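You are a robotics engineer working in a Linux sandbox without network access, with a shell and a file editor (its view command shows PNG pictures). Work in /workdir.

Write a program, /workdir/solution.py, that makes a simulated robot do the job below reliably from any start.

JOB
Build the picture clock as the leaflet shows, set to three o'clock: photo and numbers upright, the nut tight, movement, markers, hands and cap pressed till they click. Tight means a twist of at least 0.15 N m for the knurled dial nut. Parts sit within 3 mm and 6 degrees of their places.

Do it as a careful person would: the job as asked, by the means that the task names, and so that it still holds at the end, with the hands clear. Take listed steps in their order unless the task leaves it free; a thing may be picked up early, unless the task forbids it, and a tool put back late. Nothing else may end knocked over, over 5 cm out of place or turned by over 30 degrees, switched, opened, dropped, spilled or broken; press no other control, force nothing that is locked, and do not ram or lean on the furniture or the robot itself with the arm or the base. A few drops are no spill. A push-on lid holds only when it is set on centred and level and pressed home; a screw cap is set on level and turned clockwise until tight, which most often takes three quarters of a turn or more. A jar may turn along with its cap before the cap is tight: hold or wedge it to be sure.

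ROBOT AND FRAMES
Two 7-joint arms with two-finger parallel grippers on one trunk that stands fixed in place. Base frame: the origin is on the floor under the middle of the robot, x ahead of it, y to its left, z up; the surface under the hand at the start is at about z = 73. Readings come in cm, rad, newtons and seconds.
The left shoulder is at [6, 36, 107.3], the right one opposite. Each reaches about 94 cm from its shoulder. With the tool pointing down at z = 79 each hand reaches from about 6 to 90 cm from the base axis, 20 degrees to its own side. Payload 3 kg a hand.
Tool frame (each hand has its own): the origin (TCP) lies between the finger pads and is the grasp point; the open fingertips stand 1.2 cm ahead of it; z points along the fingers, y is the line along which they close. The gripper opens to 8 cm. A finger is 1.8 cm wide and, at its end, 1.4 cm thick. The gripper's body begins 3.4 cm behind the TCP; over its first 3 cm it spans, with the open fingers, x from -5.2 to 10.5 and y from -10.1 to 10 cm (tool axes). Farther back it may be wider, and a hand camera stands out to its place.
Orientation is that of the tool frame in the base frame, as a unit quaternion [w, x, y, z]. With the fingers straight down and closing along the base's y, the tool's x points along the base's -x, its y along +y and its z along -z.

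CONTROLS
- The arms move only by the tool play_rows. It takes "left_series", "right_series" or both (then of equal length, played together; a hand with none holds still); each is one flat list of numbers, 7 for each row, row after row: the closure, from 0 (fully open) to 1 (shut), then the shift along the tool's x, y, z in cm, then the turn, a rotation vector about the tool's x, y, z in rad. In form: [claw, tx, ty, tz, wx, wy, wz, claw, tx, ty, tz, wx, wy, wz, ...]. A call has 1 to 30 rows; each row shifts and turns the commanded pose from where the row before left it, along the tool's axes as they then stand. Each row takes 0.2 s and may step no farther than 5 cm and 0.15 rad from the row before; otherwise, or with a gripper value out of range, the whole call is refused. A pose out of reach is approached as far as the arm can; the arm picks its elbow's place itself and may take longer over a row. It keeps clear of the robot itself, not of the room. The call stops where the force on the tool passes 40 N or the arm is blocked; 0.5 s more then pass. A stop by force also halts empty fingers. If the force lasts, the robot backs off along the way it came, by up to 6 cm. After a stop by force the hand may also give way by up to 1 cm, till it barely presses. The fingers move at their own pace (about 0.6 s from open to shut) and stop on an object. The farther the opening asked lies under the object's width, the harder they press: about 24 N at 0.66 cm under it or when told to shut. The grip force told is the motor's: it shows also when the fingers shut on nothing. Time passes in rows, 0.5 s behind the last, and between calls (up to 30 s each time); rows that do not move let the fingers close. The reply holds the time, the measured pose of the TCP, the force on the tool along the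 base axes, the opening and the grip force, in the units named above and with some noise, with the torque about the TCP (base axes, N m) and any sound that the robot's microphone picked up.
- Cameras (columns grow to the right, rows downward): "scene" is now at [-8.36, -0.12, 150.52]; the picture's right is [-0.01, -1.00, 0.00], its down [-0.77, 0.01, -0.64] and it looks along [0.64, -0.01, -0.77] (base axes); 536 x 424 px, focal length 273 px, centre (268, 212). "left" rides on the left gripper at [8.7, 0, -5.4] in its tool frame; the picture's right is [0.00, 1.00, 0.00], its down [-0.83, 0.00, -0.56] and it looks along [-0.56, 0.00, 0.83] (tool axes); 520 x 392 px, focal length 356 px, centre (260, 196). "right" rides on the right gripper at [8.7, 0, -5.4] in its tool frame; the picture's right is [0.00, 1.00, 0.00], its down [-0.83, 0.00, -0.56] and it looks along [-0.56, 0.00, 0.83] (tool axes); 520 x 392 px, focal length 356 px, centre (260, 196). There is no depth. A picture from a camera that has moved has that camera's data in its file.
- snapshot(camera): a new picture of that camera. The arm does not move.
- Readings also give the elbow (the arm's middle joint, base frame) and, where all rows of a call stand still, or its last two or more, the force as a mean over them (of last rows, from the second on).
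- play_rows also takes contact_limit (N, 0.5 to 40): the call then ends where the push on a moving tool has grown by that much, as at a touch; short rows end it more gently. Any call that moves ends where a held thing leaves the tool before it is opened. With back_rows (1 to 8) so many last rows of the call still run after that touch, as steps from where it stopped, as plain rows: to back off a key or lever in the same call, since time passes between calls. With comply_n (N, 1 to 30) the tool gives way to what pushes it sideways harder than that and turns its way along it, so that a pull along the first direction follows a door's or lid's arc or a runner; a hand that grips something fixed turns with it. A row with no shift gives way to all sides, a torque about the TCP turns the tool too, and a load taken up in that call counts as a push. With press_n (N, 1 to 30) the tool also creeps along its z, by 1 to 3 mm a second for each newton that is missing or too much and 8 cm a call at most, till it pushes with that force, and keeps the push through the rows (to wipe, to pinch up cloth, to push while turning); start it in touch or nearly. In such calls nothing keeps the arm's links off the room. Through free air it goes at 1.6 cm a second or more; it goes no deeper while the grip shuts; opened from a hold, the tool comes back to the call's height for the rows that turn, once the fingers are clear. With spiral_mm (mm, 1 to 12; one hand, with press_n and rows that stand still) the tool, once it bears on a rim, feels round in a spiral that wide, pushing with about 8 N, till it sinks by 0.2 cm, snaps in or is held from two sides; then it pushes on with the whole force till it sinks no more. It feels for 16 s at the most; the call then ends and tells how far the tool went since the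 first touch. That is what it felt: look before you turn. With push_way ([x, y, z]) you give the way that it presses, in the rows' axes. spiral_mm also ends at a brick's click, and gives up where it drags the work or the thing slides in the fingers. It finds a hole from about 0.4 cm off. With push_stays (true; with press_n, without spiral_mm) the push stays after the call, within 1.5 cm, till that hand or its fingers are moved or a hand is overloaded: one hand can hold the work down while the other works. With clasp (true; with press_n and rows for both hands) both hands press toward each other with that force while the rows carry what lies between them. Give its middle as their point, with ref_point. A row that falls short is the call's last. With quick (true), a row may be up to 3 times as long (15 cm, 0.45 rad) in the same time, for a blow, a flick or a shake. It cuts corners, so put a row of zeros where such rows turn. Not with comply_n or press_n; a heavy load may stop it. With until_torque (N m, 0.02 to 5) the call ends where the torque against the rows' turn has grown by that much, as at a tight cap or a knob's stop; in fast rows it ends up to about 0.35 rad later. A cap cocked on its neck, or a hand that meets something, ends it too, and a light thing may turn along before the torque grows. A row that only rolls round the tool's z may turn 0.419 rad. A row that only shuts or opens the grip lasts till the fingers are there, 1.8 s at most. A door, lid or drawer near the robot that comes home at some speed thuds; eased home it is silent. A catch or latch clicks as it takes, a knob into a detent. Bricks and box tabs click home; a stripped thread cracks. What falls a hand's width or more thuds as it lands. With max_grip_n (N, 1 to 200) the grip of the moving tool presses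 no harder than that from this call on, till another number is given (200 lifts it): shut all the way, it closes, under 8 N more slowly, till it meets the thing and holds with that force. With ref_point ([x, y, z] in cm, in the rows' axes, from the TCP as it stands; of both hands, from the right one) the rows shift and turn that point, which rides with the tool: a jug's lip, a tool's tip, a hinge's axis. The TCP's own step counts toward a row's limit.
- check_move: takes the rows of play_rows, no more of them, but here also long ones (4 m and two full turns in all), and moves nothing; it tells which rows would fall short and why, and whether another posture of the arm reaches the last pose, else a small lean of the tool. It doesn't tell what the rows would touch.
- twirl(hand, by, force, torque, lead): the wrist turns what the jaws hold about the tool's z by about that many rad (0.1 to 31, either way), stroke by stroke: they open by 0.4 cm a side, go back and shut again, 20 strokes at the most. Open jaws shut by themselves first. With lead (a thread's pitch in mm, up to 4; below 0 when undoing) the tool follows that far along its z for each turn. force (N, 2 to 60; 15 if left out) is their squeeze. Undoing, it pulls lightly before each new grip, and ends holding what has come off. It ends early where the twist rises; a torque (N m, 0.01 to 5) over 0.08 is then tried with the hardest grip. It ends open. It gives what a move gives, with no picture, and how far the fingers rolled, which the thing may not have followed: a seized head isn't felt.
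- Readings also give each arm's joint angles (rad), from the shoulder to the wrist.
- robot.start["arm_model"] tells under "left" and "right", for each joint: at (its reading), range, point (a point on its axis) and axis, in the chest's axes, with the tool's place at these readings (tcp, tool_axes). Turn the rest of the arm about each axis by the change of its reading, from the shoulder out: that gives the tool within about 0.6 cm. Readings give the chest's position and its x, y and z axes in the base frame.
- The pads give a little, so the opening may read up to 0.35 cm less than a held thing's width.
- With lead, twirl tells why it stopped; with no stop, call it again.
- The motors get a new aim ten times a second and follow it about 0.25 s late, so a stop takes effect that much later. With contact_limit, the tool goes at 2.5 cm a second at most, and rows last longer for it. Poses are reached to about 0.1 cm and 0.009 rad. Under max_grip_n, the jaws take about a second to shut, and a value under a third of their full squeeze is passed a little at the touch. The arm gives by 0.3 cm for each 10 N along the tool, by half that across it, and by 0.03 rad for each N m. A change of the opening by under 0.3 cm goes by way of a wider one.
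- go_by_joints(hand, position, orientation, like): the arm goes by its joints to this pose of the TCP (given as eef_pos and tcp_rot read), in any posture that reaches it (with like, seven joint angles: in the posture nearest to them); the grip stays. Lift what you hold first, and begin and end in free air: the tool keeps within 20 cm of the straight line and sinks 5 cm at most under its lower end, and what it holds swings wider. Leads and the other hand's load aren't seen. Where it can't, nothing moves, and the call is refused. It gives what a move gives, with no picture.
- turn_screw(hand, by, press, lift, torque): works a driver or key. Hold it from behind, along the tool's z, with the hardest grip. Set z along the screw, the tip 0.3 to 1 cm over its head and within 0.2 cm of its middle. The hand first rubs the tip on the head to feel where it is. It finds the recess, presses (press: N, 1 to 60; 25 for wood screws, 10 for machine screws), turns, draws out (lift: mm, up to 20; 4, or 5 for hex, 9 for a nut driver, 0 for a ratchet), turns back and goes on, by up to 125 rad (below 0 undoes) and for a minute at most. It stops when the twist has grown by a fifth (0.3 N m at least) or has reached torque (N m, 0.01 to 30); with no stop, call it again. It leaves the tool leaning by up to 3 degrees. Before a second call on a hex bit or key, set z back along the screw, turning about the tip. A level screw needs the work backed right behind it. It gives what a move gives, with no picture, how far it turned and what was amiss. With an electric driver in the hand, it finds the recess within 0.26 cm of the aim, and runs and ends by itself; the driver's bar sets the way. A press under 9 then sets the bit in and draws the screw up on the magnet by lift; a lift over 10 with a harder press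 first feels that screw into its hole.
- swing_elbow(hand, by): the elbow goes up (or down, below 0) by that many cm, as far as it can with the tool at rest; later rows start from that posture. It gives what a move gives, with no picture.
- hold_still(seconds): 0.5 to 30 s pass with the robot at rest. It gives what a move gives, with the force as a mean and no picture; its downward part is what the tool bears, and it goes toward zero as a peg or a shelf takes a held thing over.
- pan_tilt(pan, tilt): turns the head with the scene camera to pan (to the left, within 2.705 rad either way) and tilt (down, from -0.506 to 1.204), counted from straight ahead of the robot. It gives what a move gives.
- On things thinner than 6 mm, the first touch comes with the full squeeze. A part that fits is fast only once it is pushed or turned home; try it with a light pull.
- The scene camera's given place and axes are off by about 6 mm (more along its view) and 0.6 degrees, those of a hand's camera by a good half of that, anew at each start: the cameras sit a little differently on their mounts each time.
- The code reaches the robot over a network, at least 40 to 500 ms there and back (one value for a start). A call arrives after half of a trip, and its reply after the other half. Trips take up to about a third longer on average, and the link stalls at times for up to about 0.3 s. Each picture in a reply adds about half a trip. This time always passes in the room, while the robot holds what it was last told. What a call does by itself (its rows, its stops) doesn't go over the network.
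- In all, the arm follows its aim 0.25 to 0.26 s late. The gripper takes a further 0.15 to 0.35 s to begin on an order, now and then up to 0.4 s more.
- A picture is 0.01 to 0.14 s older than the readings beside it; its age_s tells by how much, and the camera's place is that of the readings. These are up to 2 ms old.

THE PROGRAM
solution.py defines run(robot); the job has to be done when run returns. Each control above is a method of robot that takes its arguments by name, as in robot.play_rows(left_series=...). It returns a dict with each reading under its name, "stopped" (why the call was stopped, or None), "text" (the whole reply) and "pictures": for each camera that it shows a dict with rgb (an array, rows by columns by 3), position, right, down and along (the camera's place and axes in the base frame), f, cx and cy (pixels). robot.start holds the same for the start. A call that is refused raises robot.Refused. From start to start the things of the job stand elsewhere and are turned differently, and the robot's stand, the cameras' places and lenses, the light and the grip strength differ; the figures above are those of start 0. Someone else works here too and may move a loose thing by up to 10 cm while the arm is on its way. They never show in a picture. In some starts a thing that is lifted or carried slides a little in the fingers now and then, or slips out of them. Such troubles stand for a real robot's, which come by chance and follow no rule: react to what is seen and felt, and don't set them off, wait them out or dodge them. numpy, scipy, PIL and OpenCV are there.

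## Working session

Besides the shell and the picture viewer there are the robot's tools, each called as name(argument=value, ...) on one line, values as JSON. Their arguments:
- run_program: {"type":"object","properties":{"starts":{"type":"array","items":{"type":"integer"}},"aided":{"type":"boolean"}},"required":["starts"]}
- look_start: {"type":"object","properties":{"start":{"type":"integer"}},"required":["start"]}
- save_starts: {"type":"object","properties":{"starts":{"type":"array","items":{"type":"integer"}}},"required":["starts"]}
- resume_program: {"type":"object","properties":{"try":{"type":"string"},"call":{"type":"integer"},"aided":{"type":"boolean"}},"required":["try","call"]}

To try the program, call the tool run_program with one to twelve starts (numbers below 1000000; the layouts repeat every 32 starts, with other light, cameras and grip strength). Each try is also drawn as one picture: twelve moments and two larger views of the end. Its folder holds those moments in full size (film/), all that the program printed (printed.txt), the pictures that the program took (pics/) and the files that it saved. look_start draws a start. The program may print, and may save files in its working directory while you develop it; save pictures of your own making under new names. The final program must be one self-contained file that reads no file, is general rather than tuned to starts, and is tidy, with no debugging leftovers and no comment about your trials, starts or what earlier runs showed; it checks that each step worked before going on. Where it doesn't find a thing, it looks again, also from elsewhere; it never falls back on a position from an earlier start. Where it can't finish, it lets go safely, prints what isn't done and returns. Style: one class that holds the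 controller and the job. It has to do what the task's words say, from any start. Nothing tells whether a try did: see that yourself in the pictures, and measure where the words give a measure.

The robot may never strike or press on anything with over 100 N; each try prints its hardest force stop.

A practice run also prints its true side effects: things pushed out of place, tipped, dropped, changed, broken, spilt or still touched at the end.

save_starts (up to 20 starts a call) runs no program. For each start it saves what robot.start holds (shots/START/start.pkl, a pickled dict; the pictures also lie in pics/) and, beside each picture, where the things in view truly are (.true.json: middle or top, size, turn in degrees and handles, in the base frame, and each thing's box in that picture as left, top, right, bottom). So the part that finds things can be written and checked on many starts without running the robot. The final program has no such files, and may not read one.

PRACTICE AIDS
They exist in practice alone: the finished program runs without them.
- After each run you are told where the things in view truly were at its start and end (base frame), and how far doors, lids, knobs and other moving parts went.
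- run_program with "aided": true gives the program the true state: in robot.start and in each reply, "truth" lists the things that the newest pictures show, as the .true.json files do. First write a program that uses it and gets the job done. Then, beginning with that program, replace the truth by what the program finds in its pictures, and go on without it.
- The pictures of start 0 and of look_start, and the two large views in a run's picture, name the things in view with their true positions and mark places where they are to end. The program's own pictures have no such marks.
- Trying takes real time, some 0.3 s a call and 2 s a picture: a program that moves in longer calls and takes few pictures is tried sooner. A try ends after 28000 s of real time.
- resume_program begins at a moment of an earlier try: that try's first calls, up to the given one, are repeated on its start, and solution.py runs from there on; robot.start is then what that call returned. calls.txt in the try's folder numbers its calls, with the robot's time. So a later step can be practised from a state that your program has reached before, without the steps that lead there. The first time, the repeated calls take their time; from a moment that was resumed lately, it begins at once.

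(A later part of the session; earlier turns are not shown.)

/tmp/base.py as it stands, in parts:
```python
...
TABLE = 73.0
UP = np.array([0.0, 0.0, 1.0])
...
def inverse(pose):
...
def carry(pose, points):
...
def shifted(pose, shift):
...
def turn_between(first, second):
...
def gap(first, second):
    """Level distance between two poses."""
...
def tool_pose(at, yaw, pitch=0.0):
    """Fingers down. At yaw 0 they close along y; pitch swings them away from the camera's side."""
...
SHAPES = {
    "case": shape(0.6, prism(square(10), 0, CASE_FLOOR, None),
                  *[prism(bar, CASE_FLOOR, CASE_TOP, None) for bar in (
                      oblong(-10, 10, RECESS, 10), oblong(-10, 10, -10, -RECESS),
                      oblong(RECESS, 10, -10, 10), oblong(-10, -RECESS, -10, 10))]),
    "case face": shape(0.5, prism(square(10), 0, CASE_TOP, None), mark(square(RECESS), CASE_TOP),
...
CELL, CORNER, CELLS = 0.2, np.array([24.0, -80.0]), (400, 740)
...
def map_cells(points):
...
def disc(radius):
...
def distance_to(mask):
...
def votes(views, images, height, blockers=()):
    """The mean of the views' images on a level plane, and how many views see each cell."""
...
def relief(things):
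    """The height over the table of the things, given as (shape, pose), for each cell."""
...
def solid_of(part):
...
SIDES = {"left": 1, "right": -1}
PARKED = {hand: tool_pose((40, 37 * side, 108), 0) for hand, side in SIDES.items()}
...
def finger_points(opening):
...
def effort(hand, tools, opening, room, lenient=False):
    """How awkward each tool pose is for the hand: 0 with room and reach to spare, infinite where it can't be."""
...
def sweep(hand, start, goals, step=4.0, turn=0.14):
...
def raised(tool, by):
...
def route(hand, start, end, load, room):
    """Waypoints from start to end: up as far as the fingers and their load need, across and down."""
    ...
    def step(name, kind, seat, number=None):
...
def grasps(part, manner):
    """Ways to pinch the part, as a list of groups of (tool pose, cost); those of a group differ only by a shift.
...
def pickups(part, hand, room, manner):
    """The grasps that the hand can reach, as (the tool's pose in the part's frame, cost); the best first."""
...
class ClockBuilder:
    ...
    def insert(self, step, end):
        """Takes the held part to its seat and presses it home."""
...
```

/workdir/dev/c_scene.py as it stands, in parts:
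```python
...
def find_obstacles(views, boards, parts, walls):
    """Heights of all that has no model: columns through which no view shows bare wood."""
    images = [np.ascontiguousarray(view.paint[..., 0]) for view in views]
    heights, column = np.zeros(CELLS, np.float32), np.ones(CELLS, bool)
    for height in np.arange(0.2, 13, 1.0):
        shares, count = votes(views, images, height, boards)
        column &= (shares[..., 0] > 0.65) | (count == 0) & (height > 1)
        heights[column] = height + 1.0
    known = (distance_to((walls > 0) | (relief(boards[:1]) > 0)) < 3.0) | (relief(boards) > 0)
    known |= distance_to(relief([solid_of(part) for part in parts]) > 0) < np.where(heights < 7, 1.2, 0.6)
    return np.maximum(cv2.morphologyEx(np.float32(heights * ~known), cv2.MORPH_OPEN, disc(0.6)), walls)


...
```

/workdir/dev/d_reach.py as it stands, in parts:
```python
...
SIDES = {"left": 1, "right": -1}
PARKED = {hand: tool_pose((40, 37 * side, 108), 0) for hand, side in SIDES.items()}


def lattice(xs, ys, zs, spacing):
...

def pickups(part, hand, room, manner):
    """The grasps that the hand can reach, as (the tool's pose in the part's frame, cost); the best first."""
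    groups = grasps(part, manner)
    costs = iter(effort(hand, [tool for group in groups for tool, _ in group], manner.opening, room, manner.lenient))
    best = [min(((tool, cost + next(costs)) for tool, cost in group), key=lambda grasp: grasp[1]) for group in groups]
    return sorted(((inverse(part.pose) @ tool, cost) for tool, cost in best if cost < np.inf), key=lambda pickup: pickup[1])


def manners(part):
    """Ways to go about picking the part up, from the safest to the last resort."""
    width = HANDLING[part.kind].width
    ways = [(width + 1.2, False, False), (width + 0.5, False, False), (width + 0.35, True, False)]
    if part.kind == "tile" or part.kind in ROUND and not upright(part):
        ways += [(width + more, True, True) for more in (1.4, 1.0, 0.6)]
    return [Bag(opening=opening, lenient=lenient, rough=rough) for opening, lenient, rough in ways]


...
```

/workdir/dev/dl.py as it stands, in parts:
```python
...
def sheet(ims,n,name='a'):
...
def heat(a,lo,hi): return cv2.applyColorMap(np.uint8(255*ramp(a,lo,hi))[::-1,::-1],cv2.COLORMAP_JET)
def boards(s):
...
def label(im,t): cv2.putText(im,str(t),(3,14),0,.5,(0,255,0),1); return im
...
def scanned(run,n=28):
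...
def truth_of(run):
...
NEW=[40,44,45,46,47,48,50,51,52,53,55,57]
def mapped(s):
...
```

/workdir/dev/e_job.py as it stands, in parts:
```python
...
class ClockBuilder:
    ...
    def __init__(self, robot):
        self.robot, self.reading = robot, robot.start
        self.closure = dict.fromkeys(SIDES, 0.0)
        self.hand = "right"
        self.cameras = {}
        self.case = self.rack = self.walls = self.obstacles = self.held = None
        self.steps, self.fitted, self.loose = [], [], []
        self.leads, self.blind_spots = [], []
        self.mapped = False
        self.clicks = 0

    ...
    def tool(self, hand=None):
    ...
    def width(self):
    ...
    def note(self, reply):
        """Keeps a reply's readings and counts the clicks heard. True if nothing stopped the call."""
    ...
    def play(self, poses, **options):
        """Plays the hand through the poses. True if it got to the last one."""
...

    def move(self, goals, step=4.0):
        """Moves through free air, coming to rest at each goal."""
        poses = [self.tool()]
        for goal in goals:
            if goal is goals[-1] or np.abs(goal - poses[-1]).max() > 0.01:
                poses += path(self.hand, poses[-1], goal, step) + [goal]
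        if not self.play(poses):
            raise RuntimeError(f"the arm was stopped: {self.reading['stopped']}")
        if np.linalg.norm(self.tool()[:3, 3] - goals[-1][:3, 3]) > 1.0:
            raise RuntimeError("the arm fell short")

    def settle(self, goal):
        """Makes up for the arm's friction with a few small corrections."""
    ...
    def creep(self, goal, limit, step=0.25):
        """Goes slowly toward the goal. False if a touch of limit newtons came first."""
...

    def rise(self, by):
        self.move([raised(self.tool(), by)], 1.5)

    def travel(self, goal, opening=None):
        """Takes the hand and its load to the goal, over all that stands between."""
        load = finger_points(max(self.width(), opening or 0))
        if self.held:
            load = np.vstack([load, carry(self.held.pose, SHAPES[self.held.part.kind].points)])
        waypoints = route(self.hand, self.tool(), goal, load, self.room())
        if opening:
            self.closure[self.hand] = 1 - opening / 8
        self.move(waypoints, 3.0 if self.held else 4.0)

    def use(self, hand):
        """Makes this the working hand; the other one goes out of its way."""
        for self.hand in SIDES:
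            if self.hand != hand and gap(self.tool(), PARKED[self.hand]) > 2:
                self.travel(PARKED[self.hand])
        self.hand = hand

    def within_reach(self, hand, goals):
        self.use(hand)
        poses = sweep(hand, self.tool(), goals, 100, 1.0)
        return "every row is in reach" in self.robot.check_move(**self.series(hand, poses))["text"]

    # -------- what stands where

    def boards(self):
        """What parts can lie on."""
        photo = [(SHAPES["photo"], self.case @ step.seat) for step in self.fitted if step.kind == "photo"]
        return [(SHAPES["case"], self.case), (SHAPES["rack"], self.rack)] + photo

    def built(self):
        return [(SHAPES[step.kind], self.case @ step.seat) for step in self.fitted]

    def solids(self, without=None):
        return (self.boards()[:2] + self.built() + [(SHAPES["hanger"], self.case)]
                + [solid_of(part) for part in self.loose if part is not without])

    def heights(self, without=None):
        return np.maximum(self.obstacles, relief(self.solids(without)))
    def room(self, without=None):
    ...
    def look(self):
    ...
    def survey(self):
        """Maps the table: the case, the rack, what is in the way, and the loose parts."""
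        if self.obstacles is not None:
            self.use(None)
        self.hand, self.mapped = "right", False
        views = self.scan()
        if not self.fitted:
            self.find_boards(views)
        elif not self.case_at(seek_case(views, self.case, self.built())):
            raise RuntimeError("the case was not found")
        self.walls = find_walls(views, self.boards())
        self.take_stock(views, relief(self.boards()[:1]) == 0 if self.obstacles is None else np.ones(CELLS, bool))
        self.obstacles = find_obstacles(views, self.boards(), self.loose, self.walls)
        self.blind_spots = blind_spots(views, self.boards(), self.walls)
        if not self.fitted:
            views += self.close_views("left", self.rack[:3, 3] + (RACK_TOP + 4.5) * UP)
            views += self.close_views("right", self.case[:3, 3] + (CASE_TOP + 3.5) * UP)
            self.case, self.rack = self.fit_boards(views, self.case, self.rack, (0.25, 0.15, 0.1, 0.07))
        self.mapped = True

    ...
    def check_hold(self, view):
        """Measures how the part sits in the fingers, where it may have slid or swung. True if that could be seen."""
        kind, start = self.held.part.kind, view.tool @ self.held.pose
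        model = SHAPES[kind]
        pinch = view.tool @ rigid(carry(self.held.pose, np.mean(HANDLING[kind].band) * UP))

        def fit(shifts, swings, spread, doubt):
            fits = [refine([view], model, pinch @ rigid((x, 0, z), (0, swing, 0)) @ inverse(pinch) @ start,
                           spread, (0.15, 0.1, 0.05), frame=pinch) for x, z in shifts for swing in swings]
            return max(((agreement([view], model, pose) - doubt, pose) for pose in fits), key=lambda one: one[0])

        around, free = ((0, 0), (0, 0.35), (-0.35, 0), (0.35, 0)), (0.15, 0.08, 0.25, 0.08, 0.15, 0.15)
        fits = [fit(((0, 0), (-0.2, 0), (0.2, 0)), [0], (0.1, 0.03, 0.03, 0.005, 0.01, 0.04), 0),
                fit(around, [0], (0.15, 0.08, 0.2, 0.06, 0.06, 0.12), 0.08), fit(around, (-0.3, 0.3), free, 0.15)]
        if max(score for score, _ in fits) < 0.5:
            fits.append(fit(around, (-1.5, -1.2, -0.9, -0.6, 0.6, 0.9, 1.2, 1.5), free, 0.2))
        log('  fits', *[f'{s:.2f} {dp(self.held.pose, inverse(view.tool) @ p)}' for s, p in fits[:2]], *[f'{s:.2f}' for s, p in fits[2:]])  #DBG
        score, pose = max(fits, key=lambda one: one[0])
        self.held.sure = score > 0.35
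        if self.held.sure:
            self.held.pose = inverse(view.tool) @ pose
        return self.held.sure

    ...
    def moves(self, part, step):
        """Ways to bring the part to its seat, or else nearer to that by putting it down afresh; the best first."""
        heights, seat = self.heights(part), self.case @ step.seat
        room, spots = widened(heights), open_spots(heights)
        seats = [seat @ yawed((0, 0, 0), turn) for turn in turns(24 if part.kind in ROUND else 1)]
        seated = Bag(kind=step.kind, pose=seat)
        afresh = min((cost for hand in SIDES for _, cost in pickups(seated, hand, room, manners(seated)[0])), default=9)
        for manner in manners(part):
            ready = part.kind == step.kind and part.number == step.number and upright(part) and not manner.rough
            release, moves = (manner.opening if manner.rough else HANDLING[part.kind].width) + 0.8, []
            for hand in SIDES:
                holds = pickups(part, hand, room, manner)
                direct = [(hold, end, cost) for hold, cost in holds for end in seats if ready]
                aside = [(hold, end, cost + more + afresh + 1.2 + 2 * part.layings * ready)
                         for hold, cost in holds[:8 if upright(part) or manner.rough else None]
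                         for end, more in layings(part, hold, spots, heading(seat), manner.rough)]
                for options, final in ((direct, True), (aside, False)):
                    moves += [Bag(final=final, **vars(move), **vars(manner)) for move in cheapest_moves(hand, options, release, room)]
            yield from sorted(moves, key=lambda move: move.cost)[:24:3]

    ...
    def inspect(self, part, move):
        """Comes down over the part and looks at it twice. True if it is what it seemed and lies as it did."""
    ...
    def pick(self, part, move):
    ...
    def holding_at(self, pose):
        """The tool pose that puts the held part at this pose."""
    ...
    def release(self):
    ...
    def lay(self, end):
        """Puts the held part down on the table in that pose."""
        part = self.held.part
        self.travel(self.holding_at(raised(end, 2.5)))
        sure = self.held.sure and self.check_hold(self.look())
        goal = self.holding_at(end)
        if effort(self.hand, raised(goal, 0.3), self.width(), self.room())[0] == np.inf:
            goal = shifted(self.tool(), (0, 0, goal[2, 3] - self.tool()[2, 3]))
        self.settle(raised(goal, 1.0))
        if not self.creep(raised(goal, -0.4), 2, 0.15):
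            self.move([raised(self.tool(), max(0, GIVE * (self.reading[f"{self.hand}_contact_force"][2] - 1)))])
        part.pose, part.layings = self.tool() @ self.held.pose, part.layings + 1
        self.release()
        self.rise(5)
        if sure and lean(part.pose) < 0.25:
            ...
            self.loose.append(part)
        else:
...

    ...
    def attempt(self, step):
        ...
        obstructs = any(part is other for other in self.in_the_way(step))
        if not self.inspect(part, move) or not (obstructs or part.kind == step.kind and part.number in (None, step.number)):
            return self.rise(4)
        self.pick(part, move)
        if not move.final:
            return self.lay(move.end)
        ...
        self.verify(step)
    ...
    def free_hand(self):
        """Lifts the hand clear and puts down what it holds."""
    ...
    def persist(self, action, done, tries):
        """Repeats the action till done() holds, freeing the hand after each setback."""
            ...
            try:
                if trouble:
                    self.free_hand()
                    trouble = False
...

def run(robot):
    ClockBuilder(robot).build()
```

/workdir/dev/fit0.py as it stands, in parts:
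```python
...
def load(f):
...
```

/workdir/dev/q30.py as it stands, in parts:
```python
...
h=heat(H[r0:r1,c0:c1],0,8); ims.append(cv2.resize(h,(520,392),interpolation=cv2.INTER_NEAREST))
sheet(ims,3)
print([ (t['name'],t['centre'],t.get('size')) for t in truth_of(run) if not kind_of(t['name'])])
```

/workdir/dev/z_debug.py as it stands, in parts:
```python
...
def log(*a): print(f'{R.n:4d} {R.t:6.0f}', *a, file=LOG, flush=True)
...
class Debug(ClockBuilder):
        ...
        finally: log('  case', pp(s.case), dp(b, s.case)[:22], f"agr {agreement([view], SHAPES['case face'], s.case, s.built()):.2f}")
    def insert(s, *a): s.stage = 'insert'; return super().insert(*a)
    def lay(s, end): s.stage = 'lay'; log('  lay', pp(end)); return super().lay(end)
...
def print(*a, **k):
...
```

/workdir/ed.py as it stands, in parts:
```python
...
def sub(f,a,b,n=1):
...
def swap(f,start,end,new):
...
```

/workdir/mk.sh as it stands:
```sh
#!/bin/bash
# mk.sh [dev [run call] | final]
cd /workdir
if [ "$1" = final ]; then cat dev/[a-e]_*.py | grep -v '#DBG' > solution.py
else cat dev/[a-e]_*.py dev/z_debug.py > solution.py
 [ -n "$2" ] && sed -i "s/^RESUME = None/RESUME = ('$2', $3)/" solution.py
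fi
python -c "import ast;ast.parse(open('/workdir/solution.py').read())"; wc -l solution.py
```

View /workdir/v/a.png

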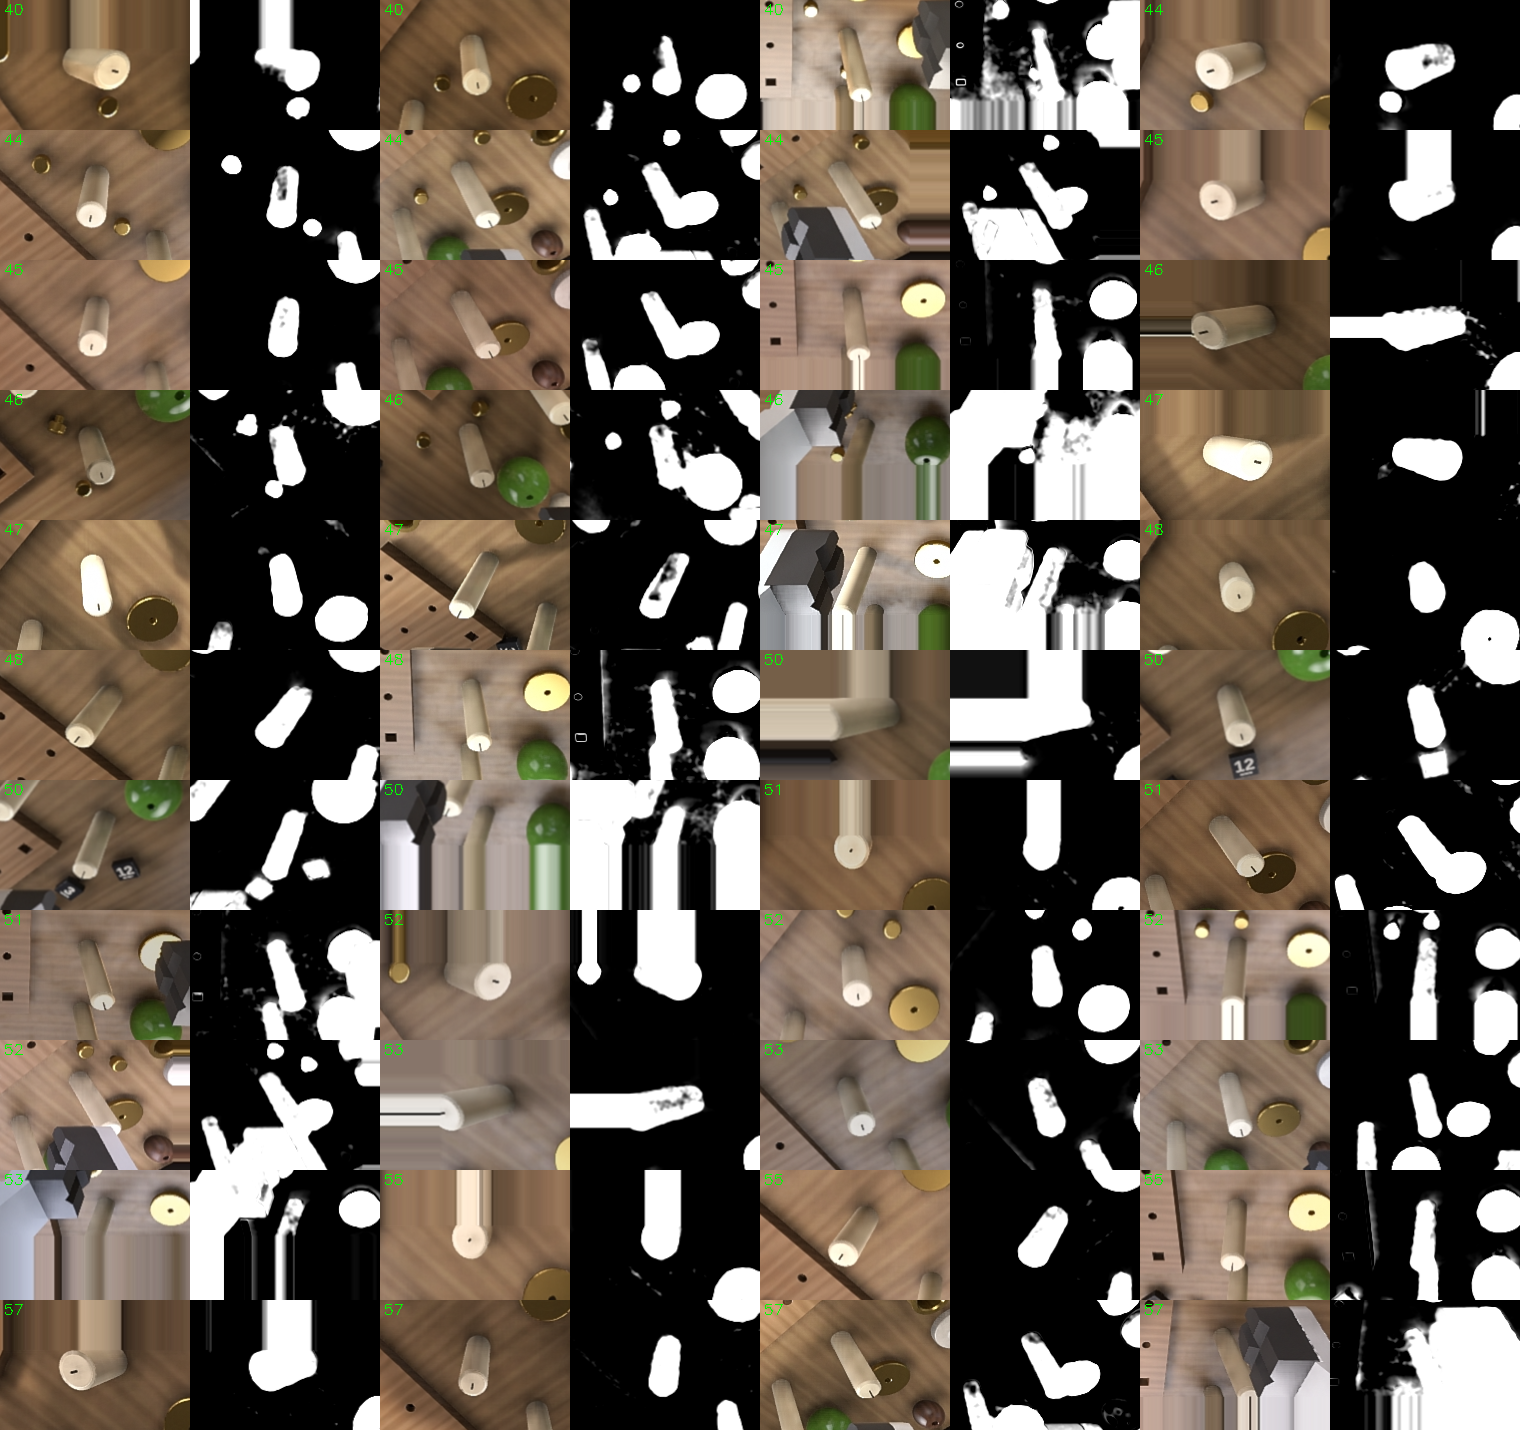

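```bash
cd /workdir; cat > dev/q32.py <<'E'
exec(open('/workdir/dev/dl.py').read())
def layers(views,boards):
    images=[np.ascontiguousarray(v.paint[...,0]) for v in views]
    out=[votes(views,images,h,boards) for h in np.arange(0.2,13,1.0)]
    return np.float16([s[...,0] for s,c in out]),np.uint8([c for s,c in out])
for s in NEW:
    V,b=scanned(f'020_start{s}'); pickle.dump(layers(V,b.boards()),open(f'/workdir/v/lay{s}.pkl','wb'))
E
timeout 500 python dev/q32.py
cat > dev/q33.py <<'E'
exec(open('/workdir/dev/dl.py').read())
ims=[]
for s in NEW:
    S,C=pickle.load(open(f'/workdir/v/lay{s}.pkl','rb')); S=np.float32(S); T=truth_of(f'020_start{s}')
    for t in T:
        if t['name']=='short candle':
            r,c=map_cells(np.array(t['centre'])); print(s,np.round(S[:,r-2:r+3,c-2:c+3].mean((1,2)),2),C[[0,8],r,c])
E
timeout 100 python dev/q33.py
```

```text
40 [0.56 0.64 0.7  0.68 0.68 0.74 0.79 0.95 0.99 0.78 0.42 0.23 0.18] [10  7]
40 [0.73 0.77 0.87 0.86 0.86 0.87 0.85 0.99 0.97 0.3  0.   0.   0.02] [8 6]
44 [0.87 0.9  0.91 0.91 0.93 0.93 0.98 1.   1.   0.59 0.28 0.08 0.03] [12  8]
44 [0.93 0.95 0.99 1.   1.   1.   1.   1.   1.   0.3  0.   0.   0.01] [9 7]
45 [0.97 0.99 0.99 1.   1.   1.   1.   1.   1.   0.65 0.32 0.1  0.06] [12 10]
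45 [0.93 0.95 0.99 1.   1.   1.   1.   1.   1.   0.46 0.   0.   0.01] [13  7]
46 [0.86 0.88 0.89 0.96 0.96 0.94 0.99 1.   1.   0.74 0.17 0.   0.  ] [13  7]
46 [0.99 1.   0.99 1.   1.   1.   1.   1.   1.   0.86 0.79 0.67 0.44] [10  8]
47 [0.9  0.9  0.87 0.89 0.92 0.96 0.94 0.99 1.   0.56 0.25 0.08 0.  ] [12  9]
47 [0.88 0.98 1.   1.   0.99 0.99 1.   1.   1.   0.37 0.14 0.03 0.01] [10  7]
48 [1.   1.   1.   1.   1.   1.   1.   1.   1.   0.82 0.49 0.39 0.35] [10  8]
48 [1.   1.   1.   1.   1.   1.   1.   1.   1.   0.7  0.17 0.   0.  ] [13  7]
50 [1.   1.   1.   1.   1.   1.   1.   1.   1.   0.63 0.3  0.17 0.13] [13  7]
50 [0.99 0.99 0.97 0.98 0.99 0.99 0.99 1.   1.   0.69 0.53 0.33 0.29] [13  9]
51 [1.   1.   1.   1.   1.   1.   1.   1.   1.   0.78 0.59 0.53 0.4 ] [8 7]
51 [1.   1.   1.   1.   1.   1.   1.   1.   1.   0.74 0.2  0.01 0.01] [9 5]
52 [0.96 0.97 0.96 0.99 0.99 0.98 0.98 1.   0.99 0.78 0.38 0.13 0.01] [12  8]
52 [0.98 1.   1.   1.   1.   1.   1.   1.   1.   0.48 0.07 0.   0.  ] [11  7]
53 [0.96 0.92 0.89 0.93 0.92 0.97 0.99 1.   1.   0.66 0.14 0.05 0.13] [11  7]
53 [0.99 0.99 1.   1.   1.   1.   1.   1.   1.   0.2  0.   0.   0.  ] [9 7]
55 [0.99 0.99 0.99 0.99 1.   1.   1.   1.   1.   0.73 0.6  0.48 0.37] [11  8]
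55 [1.   1.   1.   1.   1.   1.   1.   1.   1.   0.73 0.2  0.06 0.  ] [11  7]
57 [0.89 0.91 0.97 0.99 1.   1.   1.   1.   1.   0.63 0.3  0.1  0.  ] [12  8]
57 [0.91 0.92 0.99 1.   1.   1.   1.   1.   1.   0.41 0.   0.   0.03] [12  7]
```

```bash
cd /workdir; cat > dev/q33.py <<'E'
exec(open('/workdir/dev/dl.py').read())
ims=[]
for s in NEW:
    S,C=pickle.load(open(f'/workdir/v/lay{s}.pkl','rb')); S=np.float32(S); b=mapped(s); boards=b.boards()
    for weak,strong in ((0.65,0.65),(0.3,0.7)):
        heights, column = np.zeros(CELLS, np.float32), np.ones(CELLS, bool)
        for k,height in enumerate(np.arange(0.2, 13, 1.0)):
            unseen=(C[k] == 0) & (height > 1)
            column &= (S[k] > weak) | unseen
            heights[column & ((S[k]>strong)|unseen)] = height + 1.0
        known = (distance_to((b.walls > 0) | (relief(boards[:1]) > 0)) < 3.0) | (relief(boards) > 0)
        known |= distance_to(relief([solid_of(part) for part in b.loose]) > 0) < np.where(heights < 7, 1.2, 0.6)
        O=np.maximum(cv2.morphologyEx(np.float32(heights * ~known), cv2.MORPH_OPEN, disc(0.6)), b.walls)
        im=heat(O,0,12); m=(relief([solid_of(p) for p in b.loose]+boards)>0)[::-1,::-1]; im[m]=255
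        ims.append(label(cv2.resize(im,None,fx=.52,fy=.52,interpolation=cv2.INTER_AREA),f'{s} {weak}'))
sheet(ims,4)
E
timeout 200 python dev/q33.py
```

```text
(no output)
```

View /workdir/v/a.png

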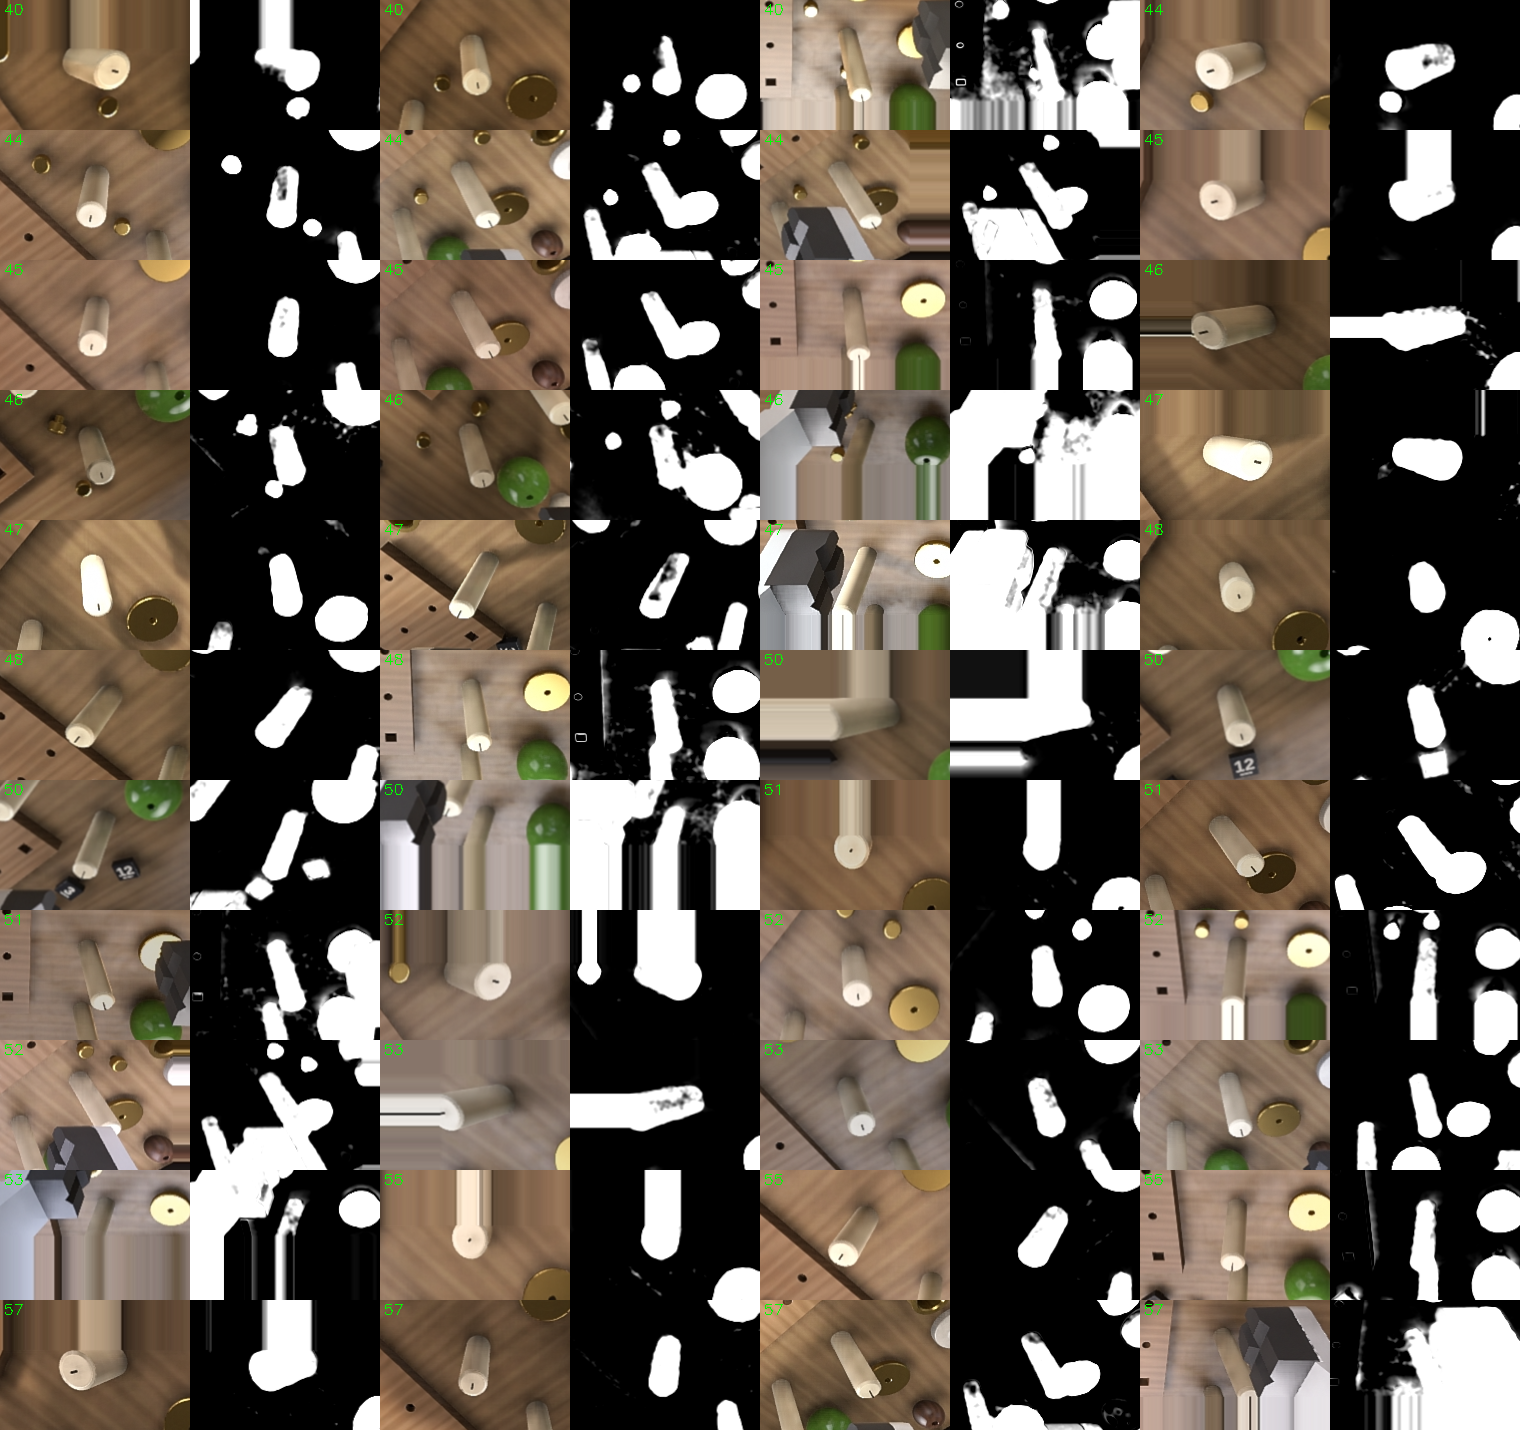

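```bash
cd /workdir; ls v/m*.pkl; ps aux --sort=-%cpu | head -4 | cut -c1-150; time timeout 560 python -u dev/q33.py; ls -la v/a.png
```

```text
v/m40.pkl
v/m41.pkl
v/m44.pkl
v/m45.pkl
v/m46.pkl
v/m47.pkl
v/m48.pkl
v/m49.pkl
v/m50.pkl
v/m51.pkl
v/m52.pkl
v/m54.pkl
v/m56.pkl
v/m58.pkl
USER       PID %CPU %MEM    VSZ   RSS TTY      STAT START   TIME COMMAND
root         1  0.2  0.2  62932 12072 ?        S<Ll 16:43   0:35 /process_api --firecracker-init --addr 0.0.0.0:2024 --max-ws-buffer-size 32768 --bloc
root      6352  0.1  0.0      0     0 ?        I    20:17   0:00 [kdamond.0]
53
   extra []
   good 18 [0.57 0.6  0.62 0.63] err 0.22
55
   extra []
   good 18 [0.61 0.61 0.64 0.65] err 0.17
57
   extra [('minute', 0, 86, -16, 0.39), ('minute', 0, 86, -8, 0.38), ('minute', 0, 85, -4, 0.38)]
   good 18 [0.57 0.58 0.6  0.6 ] err 0.11
-rw-r--r-- 1 agent agent 351162 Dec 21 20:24 v/a.png
real	1m43.921s
user	1m43.598s
sys	0m0.280s
```

View /workdir/v/a.png

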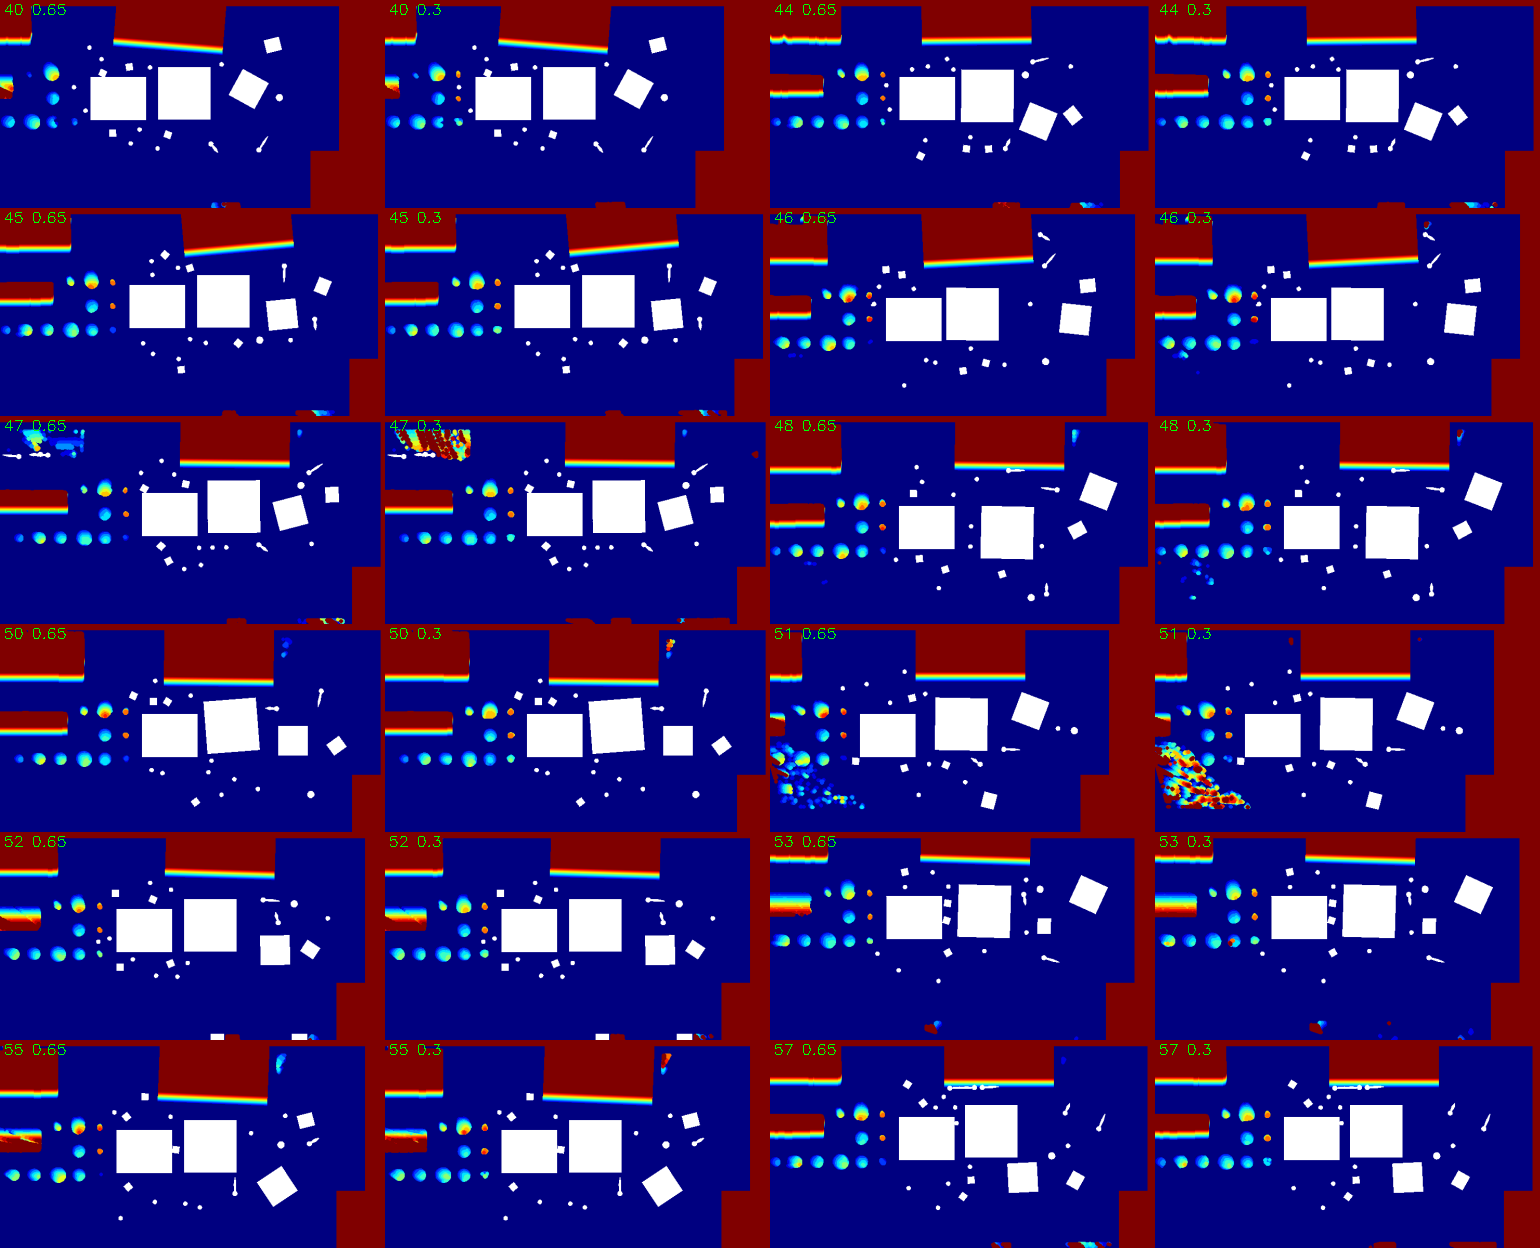

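```bash
cd /workdir; python - <<'E'
s=open('dev/q33.py').read()
s=s.replace("((0.65,0.65),(0.3,0.7))","((0.35,0.7),)").replace("(S[k] > weak)","(S[k] > np.where(C[0]>5,weak,0.7))").replace("sheet(ims,4)","sheet(ims,3)").replace("fx=.52,fy=.52","fx=.6,fy=.6")
open('dev/q33.py','w').write(s)
E
timeout 560 python -u dev/q33.py
```

```text
(no output)
```

View /workdir/v/a.png

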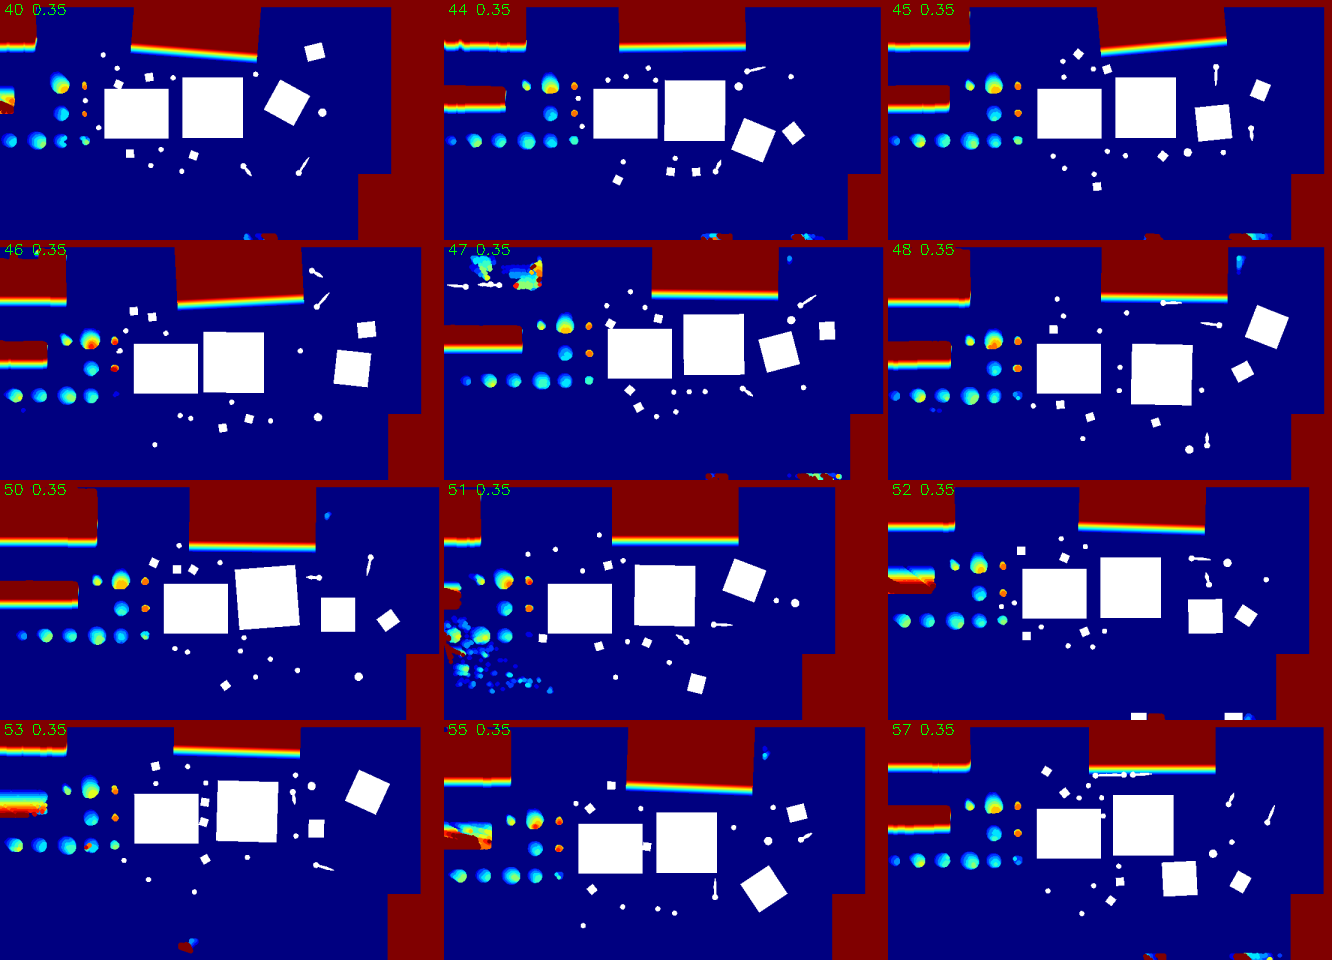

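```bash
cd /workdir; cp -r dev dev_bak21; cat ed.py; python - <<'E'
from ed import *
swap('c',"    heights, column = np.zeros(CELLS, np.float32), np.ones(CELLS, bool)\n","    known = (distance_to((walls",'''    heights, column = np.zeros(CELLS, np.float32), np.ones(CELLS, bool)
    least = np.where(votes(views, images, 0.2, boards)[1] > 5, 0.35, 0.7)
    for height in np.arange(0.2, 13, 1.0):
        shares, count = votes(views, images, height, boards)
        share = np.where(count > 0, shares[..., 0], height > 1)
        column &= share > least
        heights[column & (share > 0.7)] = height + 1.0
''')
sub('c','''"""Heights of all that has no model: columns through which no view shows bare wood."""''','''"""Heights of all that has no model: columns through which few views show bare wood."""''')
sub('d',"PARKED = {hand: tool_pose((40, 37 * side, 108), 0) for hand, side in SIDES.items()}\n",
"""PARKED = {hand: tool_pose((40, 37 * side, 108), 0) for hand, side in SIDES.items()}
READY = {hand: tool_pose((62, 16 * side, 102), -0.3 * side) for hand, side in SIDES.items()}
""")
swap('d',"def pickups(","def manners",'''def pickups(part, hand, room, manner, failures=()):
    """The grasps that the hand can reach, as (the tool's pose in the part's frame, cost); the best first.

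    A grasp like one that has failed costs more, and one like two of them is left out.
    """
    def distrust(tool):
        alike = sum(gap(old, tool) < 2 and np.linalg.norm(turn_between(old, tool)) < 0.5 for old in failures)
        return (0, 3, np.inf)[min(alike, 2)]

    groups = grasps(part, manner)
    costs = iter(effort(hand, [tool for group in groups for tool, _ in group], manner.opening, room, manner.lenient))
    best = [min(((tool, cost + next(costs)) for tool, cost in group), key=lambda grasp: grasp[1]) for group in groups]
    holds = [(inverse(part.pose) @ tool, cost + distrust(tool)) for tool, cost in best]
    return sorted((hold for hold in holds if hold[1] < np.inf), key=lambda hold: hold[1])


''')
sub('e',"self.leads, self.blind_spots = [], []\n        self.mapped","self.leads, self.blind_spots, self.failures = [], [], []\n        self.mapped")
sub('e',"def move(self, goals, step=4.0):","def move(self, goals, step=4.0, tolerance=1.0):")
sub('e',"goals[-1][:3, 3]) > 1.0:","goals[-1][:3, 3]) > tolerance:")
swap('e',"    def rise(self, by):","    def within_reach",'''    def rise(self, by):
        self.move([raised(self.tool(), by)], 1.5, np.inf)

    def slack(self):
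        """How far the held part can slide along the fingers before it leaves them."""
        return 1.2 - carry(self.held.pose, SHAPES[self.held.part.kind].corners)[:, 2].min()

    def travel(self, goal, opening=None, tolerance=1.0):
        """Takes the hand and its load to the goal, over all that stands between."""
        load = finger_points(max(self.width(), opening or 0))
        if self.held:
            points = carry(self.held.pose, SHAPES[self.held.part.kind].points)
            load = np.vstack([load, points, points + self.slack() * UP])
        waypoints = route(self.hand, self.tool(), goal, load, self.room())
        if opening:
            self.closure[self.hand] = 1 - opening / 8
        self.move(waypoints, 3.0 if self.held else 4.0, tolerance)

    def swing(self, goal):
        """Goes by the joints to a pose high over the table, which leaves the arm untwisted with its elbow up."""
        if self.tool()[2, 3] < 96:
            self.travel(READY[self.hand], tolerance=np.inf)
        if self.tool()[2, 3] < TABLE + 11:
            raise RuntimeError("the arm can't rise")
        outward = np.arctan2(36 - SIDES[self.hand] * goal[1, 3], goal[0, 3] - 6)
        orientation = np.roll(Rotation.from_matrix(goal[:3, :3]).as_quat(), 1)
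        if not self.note(self.robot.go_by_joints(hand=self.hand, position=goal[:3, 3].tolist(), orientation=orientation.tolist(),
                                                 like=[float(outward), 0, 0, 2.3, 0, 1, 0])):
            raise RuntimeError(f"the arm was stopped: {self.reading['stopped']}")

    def untwist(self):
        joints = self.reading[f"{self.hand}_joint angles"]
        if joints[1] < 0 or abs(joints[2]) > 0.5:
            self.swing(READY[self.hand])

    def use(self, hand):
        """Makes this the working hand; the other one goes out of its way."""
        for self.hand in SIDES:
            if self.hand != hand and gap(self.tool(), PARKED[self.hand]) > 2:
                self.swing(PARKED[self.hand])
        self.hand = hand
        if hand:
            self.untwist()

''')
sub('e',"""1.2, 1.5), free, 0.2))
""","""1.2, 1.5), free, 0.2))
            fits.append(fit([(0, z) for z in np.arange(0.3, self.slack() + 0.4, 0.4)], [0], free, 0.15))
""")
sub('e',"holds = pickups(part, hand, room, manner)","holds = pickups(part, hand, room, manner, self.failures)")
swap('e',"        part = self.held.part\n        self.travel(self.holding_at(raised(end, 2.5)))","        if not self.creep(raised(goal, -0.4), 2, 0.15)",'''        part = self.held.part
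        over = 1.8 + self.slack() + (0 if self.held.sure else SHAPES[part.kind].extent)
        self.travel(self.holding_at(raised(end, over)))
        sure = self.held.sure and self.check_hold(self.look())
        goal = self.holding_at(end)
        if effort(self.hand, raised(goal, 0.3), self.width(), self.room())[0] == np.inf:
            goal = shifted(self.tool(), (0, 0, goal[2, 3] - self.tool()[2, 3]))
        if sure:
            self.settle(raised(goal, 1.0))
''')
sub('e','''        if not self.inspect(part, move) or not (obstructs or part.kind == step.kind and part.number in (None, step.number)):
            return self.rise(4)
        self.pick(part, move)
''','''        self.failures.append(part.pose @ move.hold)
        wanted = self.inspect(part, move) and (obstructs or part.kind == step.kind and part.number in (None, step.number))
        if wanted:
            self.pick(part, move)
        self.failures.pop()
        if not wanted:
            return self.rise(4)
''')
sub('e','''        if self.held:
            part, hold, heights''','''        if self.held:
            self.untwist()
            part, hold, heights''')
sub('e',"                if trouble:\n","                if trouble or self.held:\n")
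swap('e',"        if self.obstacles is not None:\n            self.free_hand()\n            self.use(None)","\n\ndef run(",'''        if self.obstacles is not None:
            self.withdraw()

    def withdraw(self):
        """Leaves both hands empty and clear of the clock."""
        try:
            self.persist(lambda: self.use(None), lambda: self.hand is None, 4)
        except LookupError:
            print("The hands could not be parked.")
            if self.held:
                self.held = None
                self.creep(raised(self.tool(), TABLE + 1.4 - self.tool()[2, 3]), 3)
                self.release()
                self.play(sweep(self.hand, self.tool(), [raised(self.tool(), 8)]))
''')
E
./mk.sh dev; tail -45 dev/e_job.py
```

```text
import sys
def sub(f,a,b,n=1):
    p='/workdir/dev/'+[x for x in ('a_geometry.py','b_vision.py','c_scene.py','d_reach.py','e_job.py','z_debug.py') if x[0]==f][0]; s=open(p).read()
    assert s.count(a)>=1,('missing',a[:60]); assert n==0 or s.count(a)==n,('count',s.count(a),a[:60])
    open(p,'w').write(s.replace(a,b))
def swap(f,start,end,new):
    p='/workdir/dev/'+[x for x in ('a_geometry.py','b_vision.py','c_scene.py','d_reach.py','e_job.py','z_debug.py') if x[0]==f][0]; s=open(p).read()
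    assert s.count(start)==1,('start',s.count(start),start); a=s.index(start); b=s.index(end,a+len(start)) if end else len(s)
    open(p,'w').write(s[:a]+new+s[b:])
1769 solution.py
            self.lay(moves[0].end if moves else shifted(part.pose, np.r_[open_spots(heights)[0][0], TABLE + 2] - hub_of(part)))

    def persist(self, action, done, tries):
        """Repeats the action till done() holds, freeing the hand after each setback."""
        trouble = False
        for _ in range(tries):
            try:
                if trouble or self.held:
                    self.free_hand()
                    trouble = False
                action()
            except (RuntimeError, self.robot.Refused) as error:
                trouble = True
                print("Setback:", error)
            if done():
                return
        raise LookupError("it failed too often")

    def build(self):
        try:
            self.persist(self.survey, lambda: self.mapped, 3)
            for count, step in enumerate(self.steps):
                self.persist(lambda: self.attempt(step), lambda: len(self.fitted) > count, 14)
            print("The clock is built and set to three o'clock.")
        except LookupError as error:
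            left = [step.name for step in self.steps[len(self.fitted):]] or ["the whole clock"]
            print(f"Gave up on {left[0]}: {error}. Not done: {', '.join(left)}.")
        if self.obstacles is not None:
            self.withdraw()

    def withdraw(self):
        """Leaves both hands empty and clear of the clock."""
        try:
            self.persist(lambda: self.use(None), lambda: self.hand is None, 4)
        except LookupError:
            print("The hands could not be parked.")
            if self.held:
                self.held = None
                self.creep(raised(self.tool(), TABLE + 1.4 - self.tool()[2, 3]), 3)
                self.release()
                self.play(sweep(self.hand, self.tool(), [raised(self.tool(), 8)]))


def run(robot):
    ClockBuilder(robot).build()
```

```bash
cd /workdir; python - <<'E'
from ed import *
sub('z',"    def insert(s, *a):","    def swing(s, goal):\n        a = s.reading[s.hand + '_joint angles']; super().swing(goal)\n        if abs(a[2]) > 1.2: log('  swing', s.hand, a, '->', s.reading[s.hand + '_joint angles'])\n    def insert(s, *a):")
E
./mk.sh dev
```

```text
1772 solution.py
```

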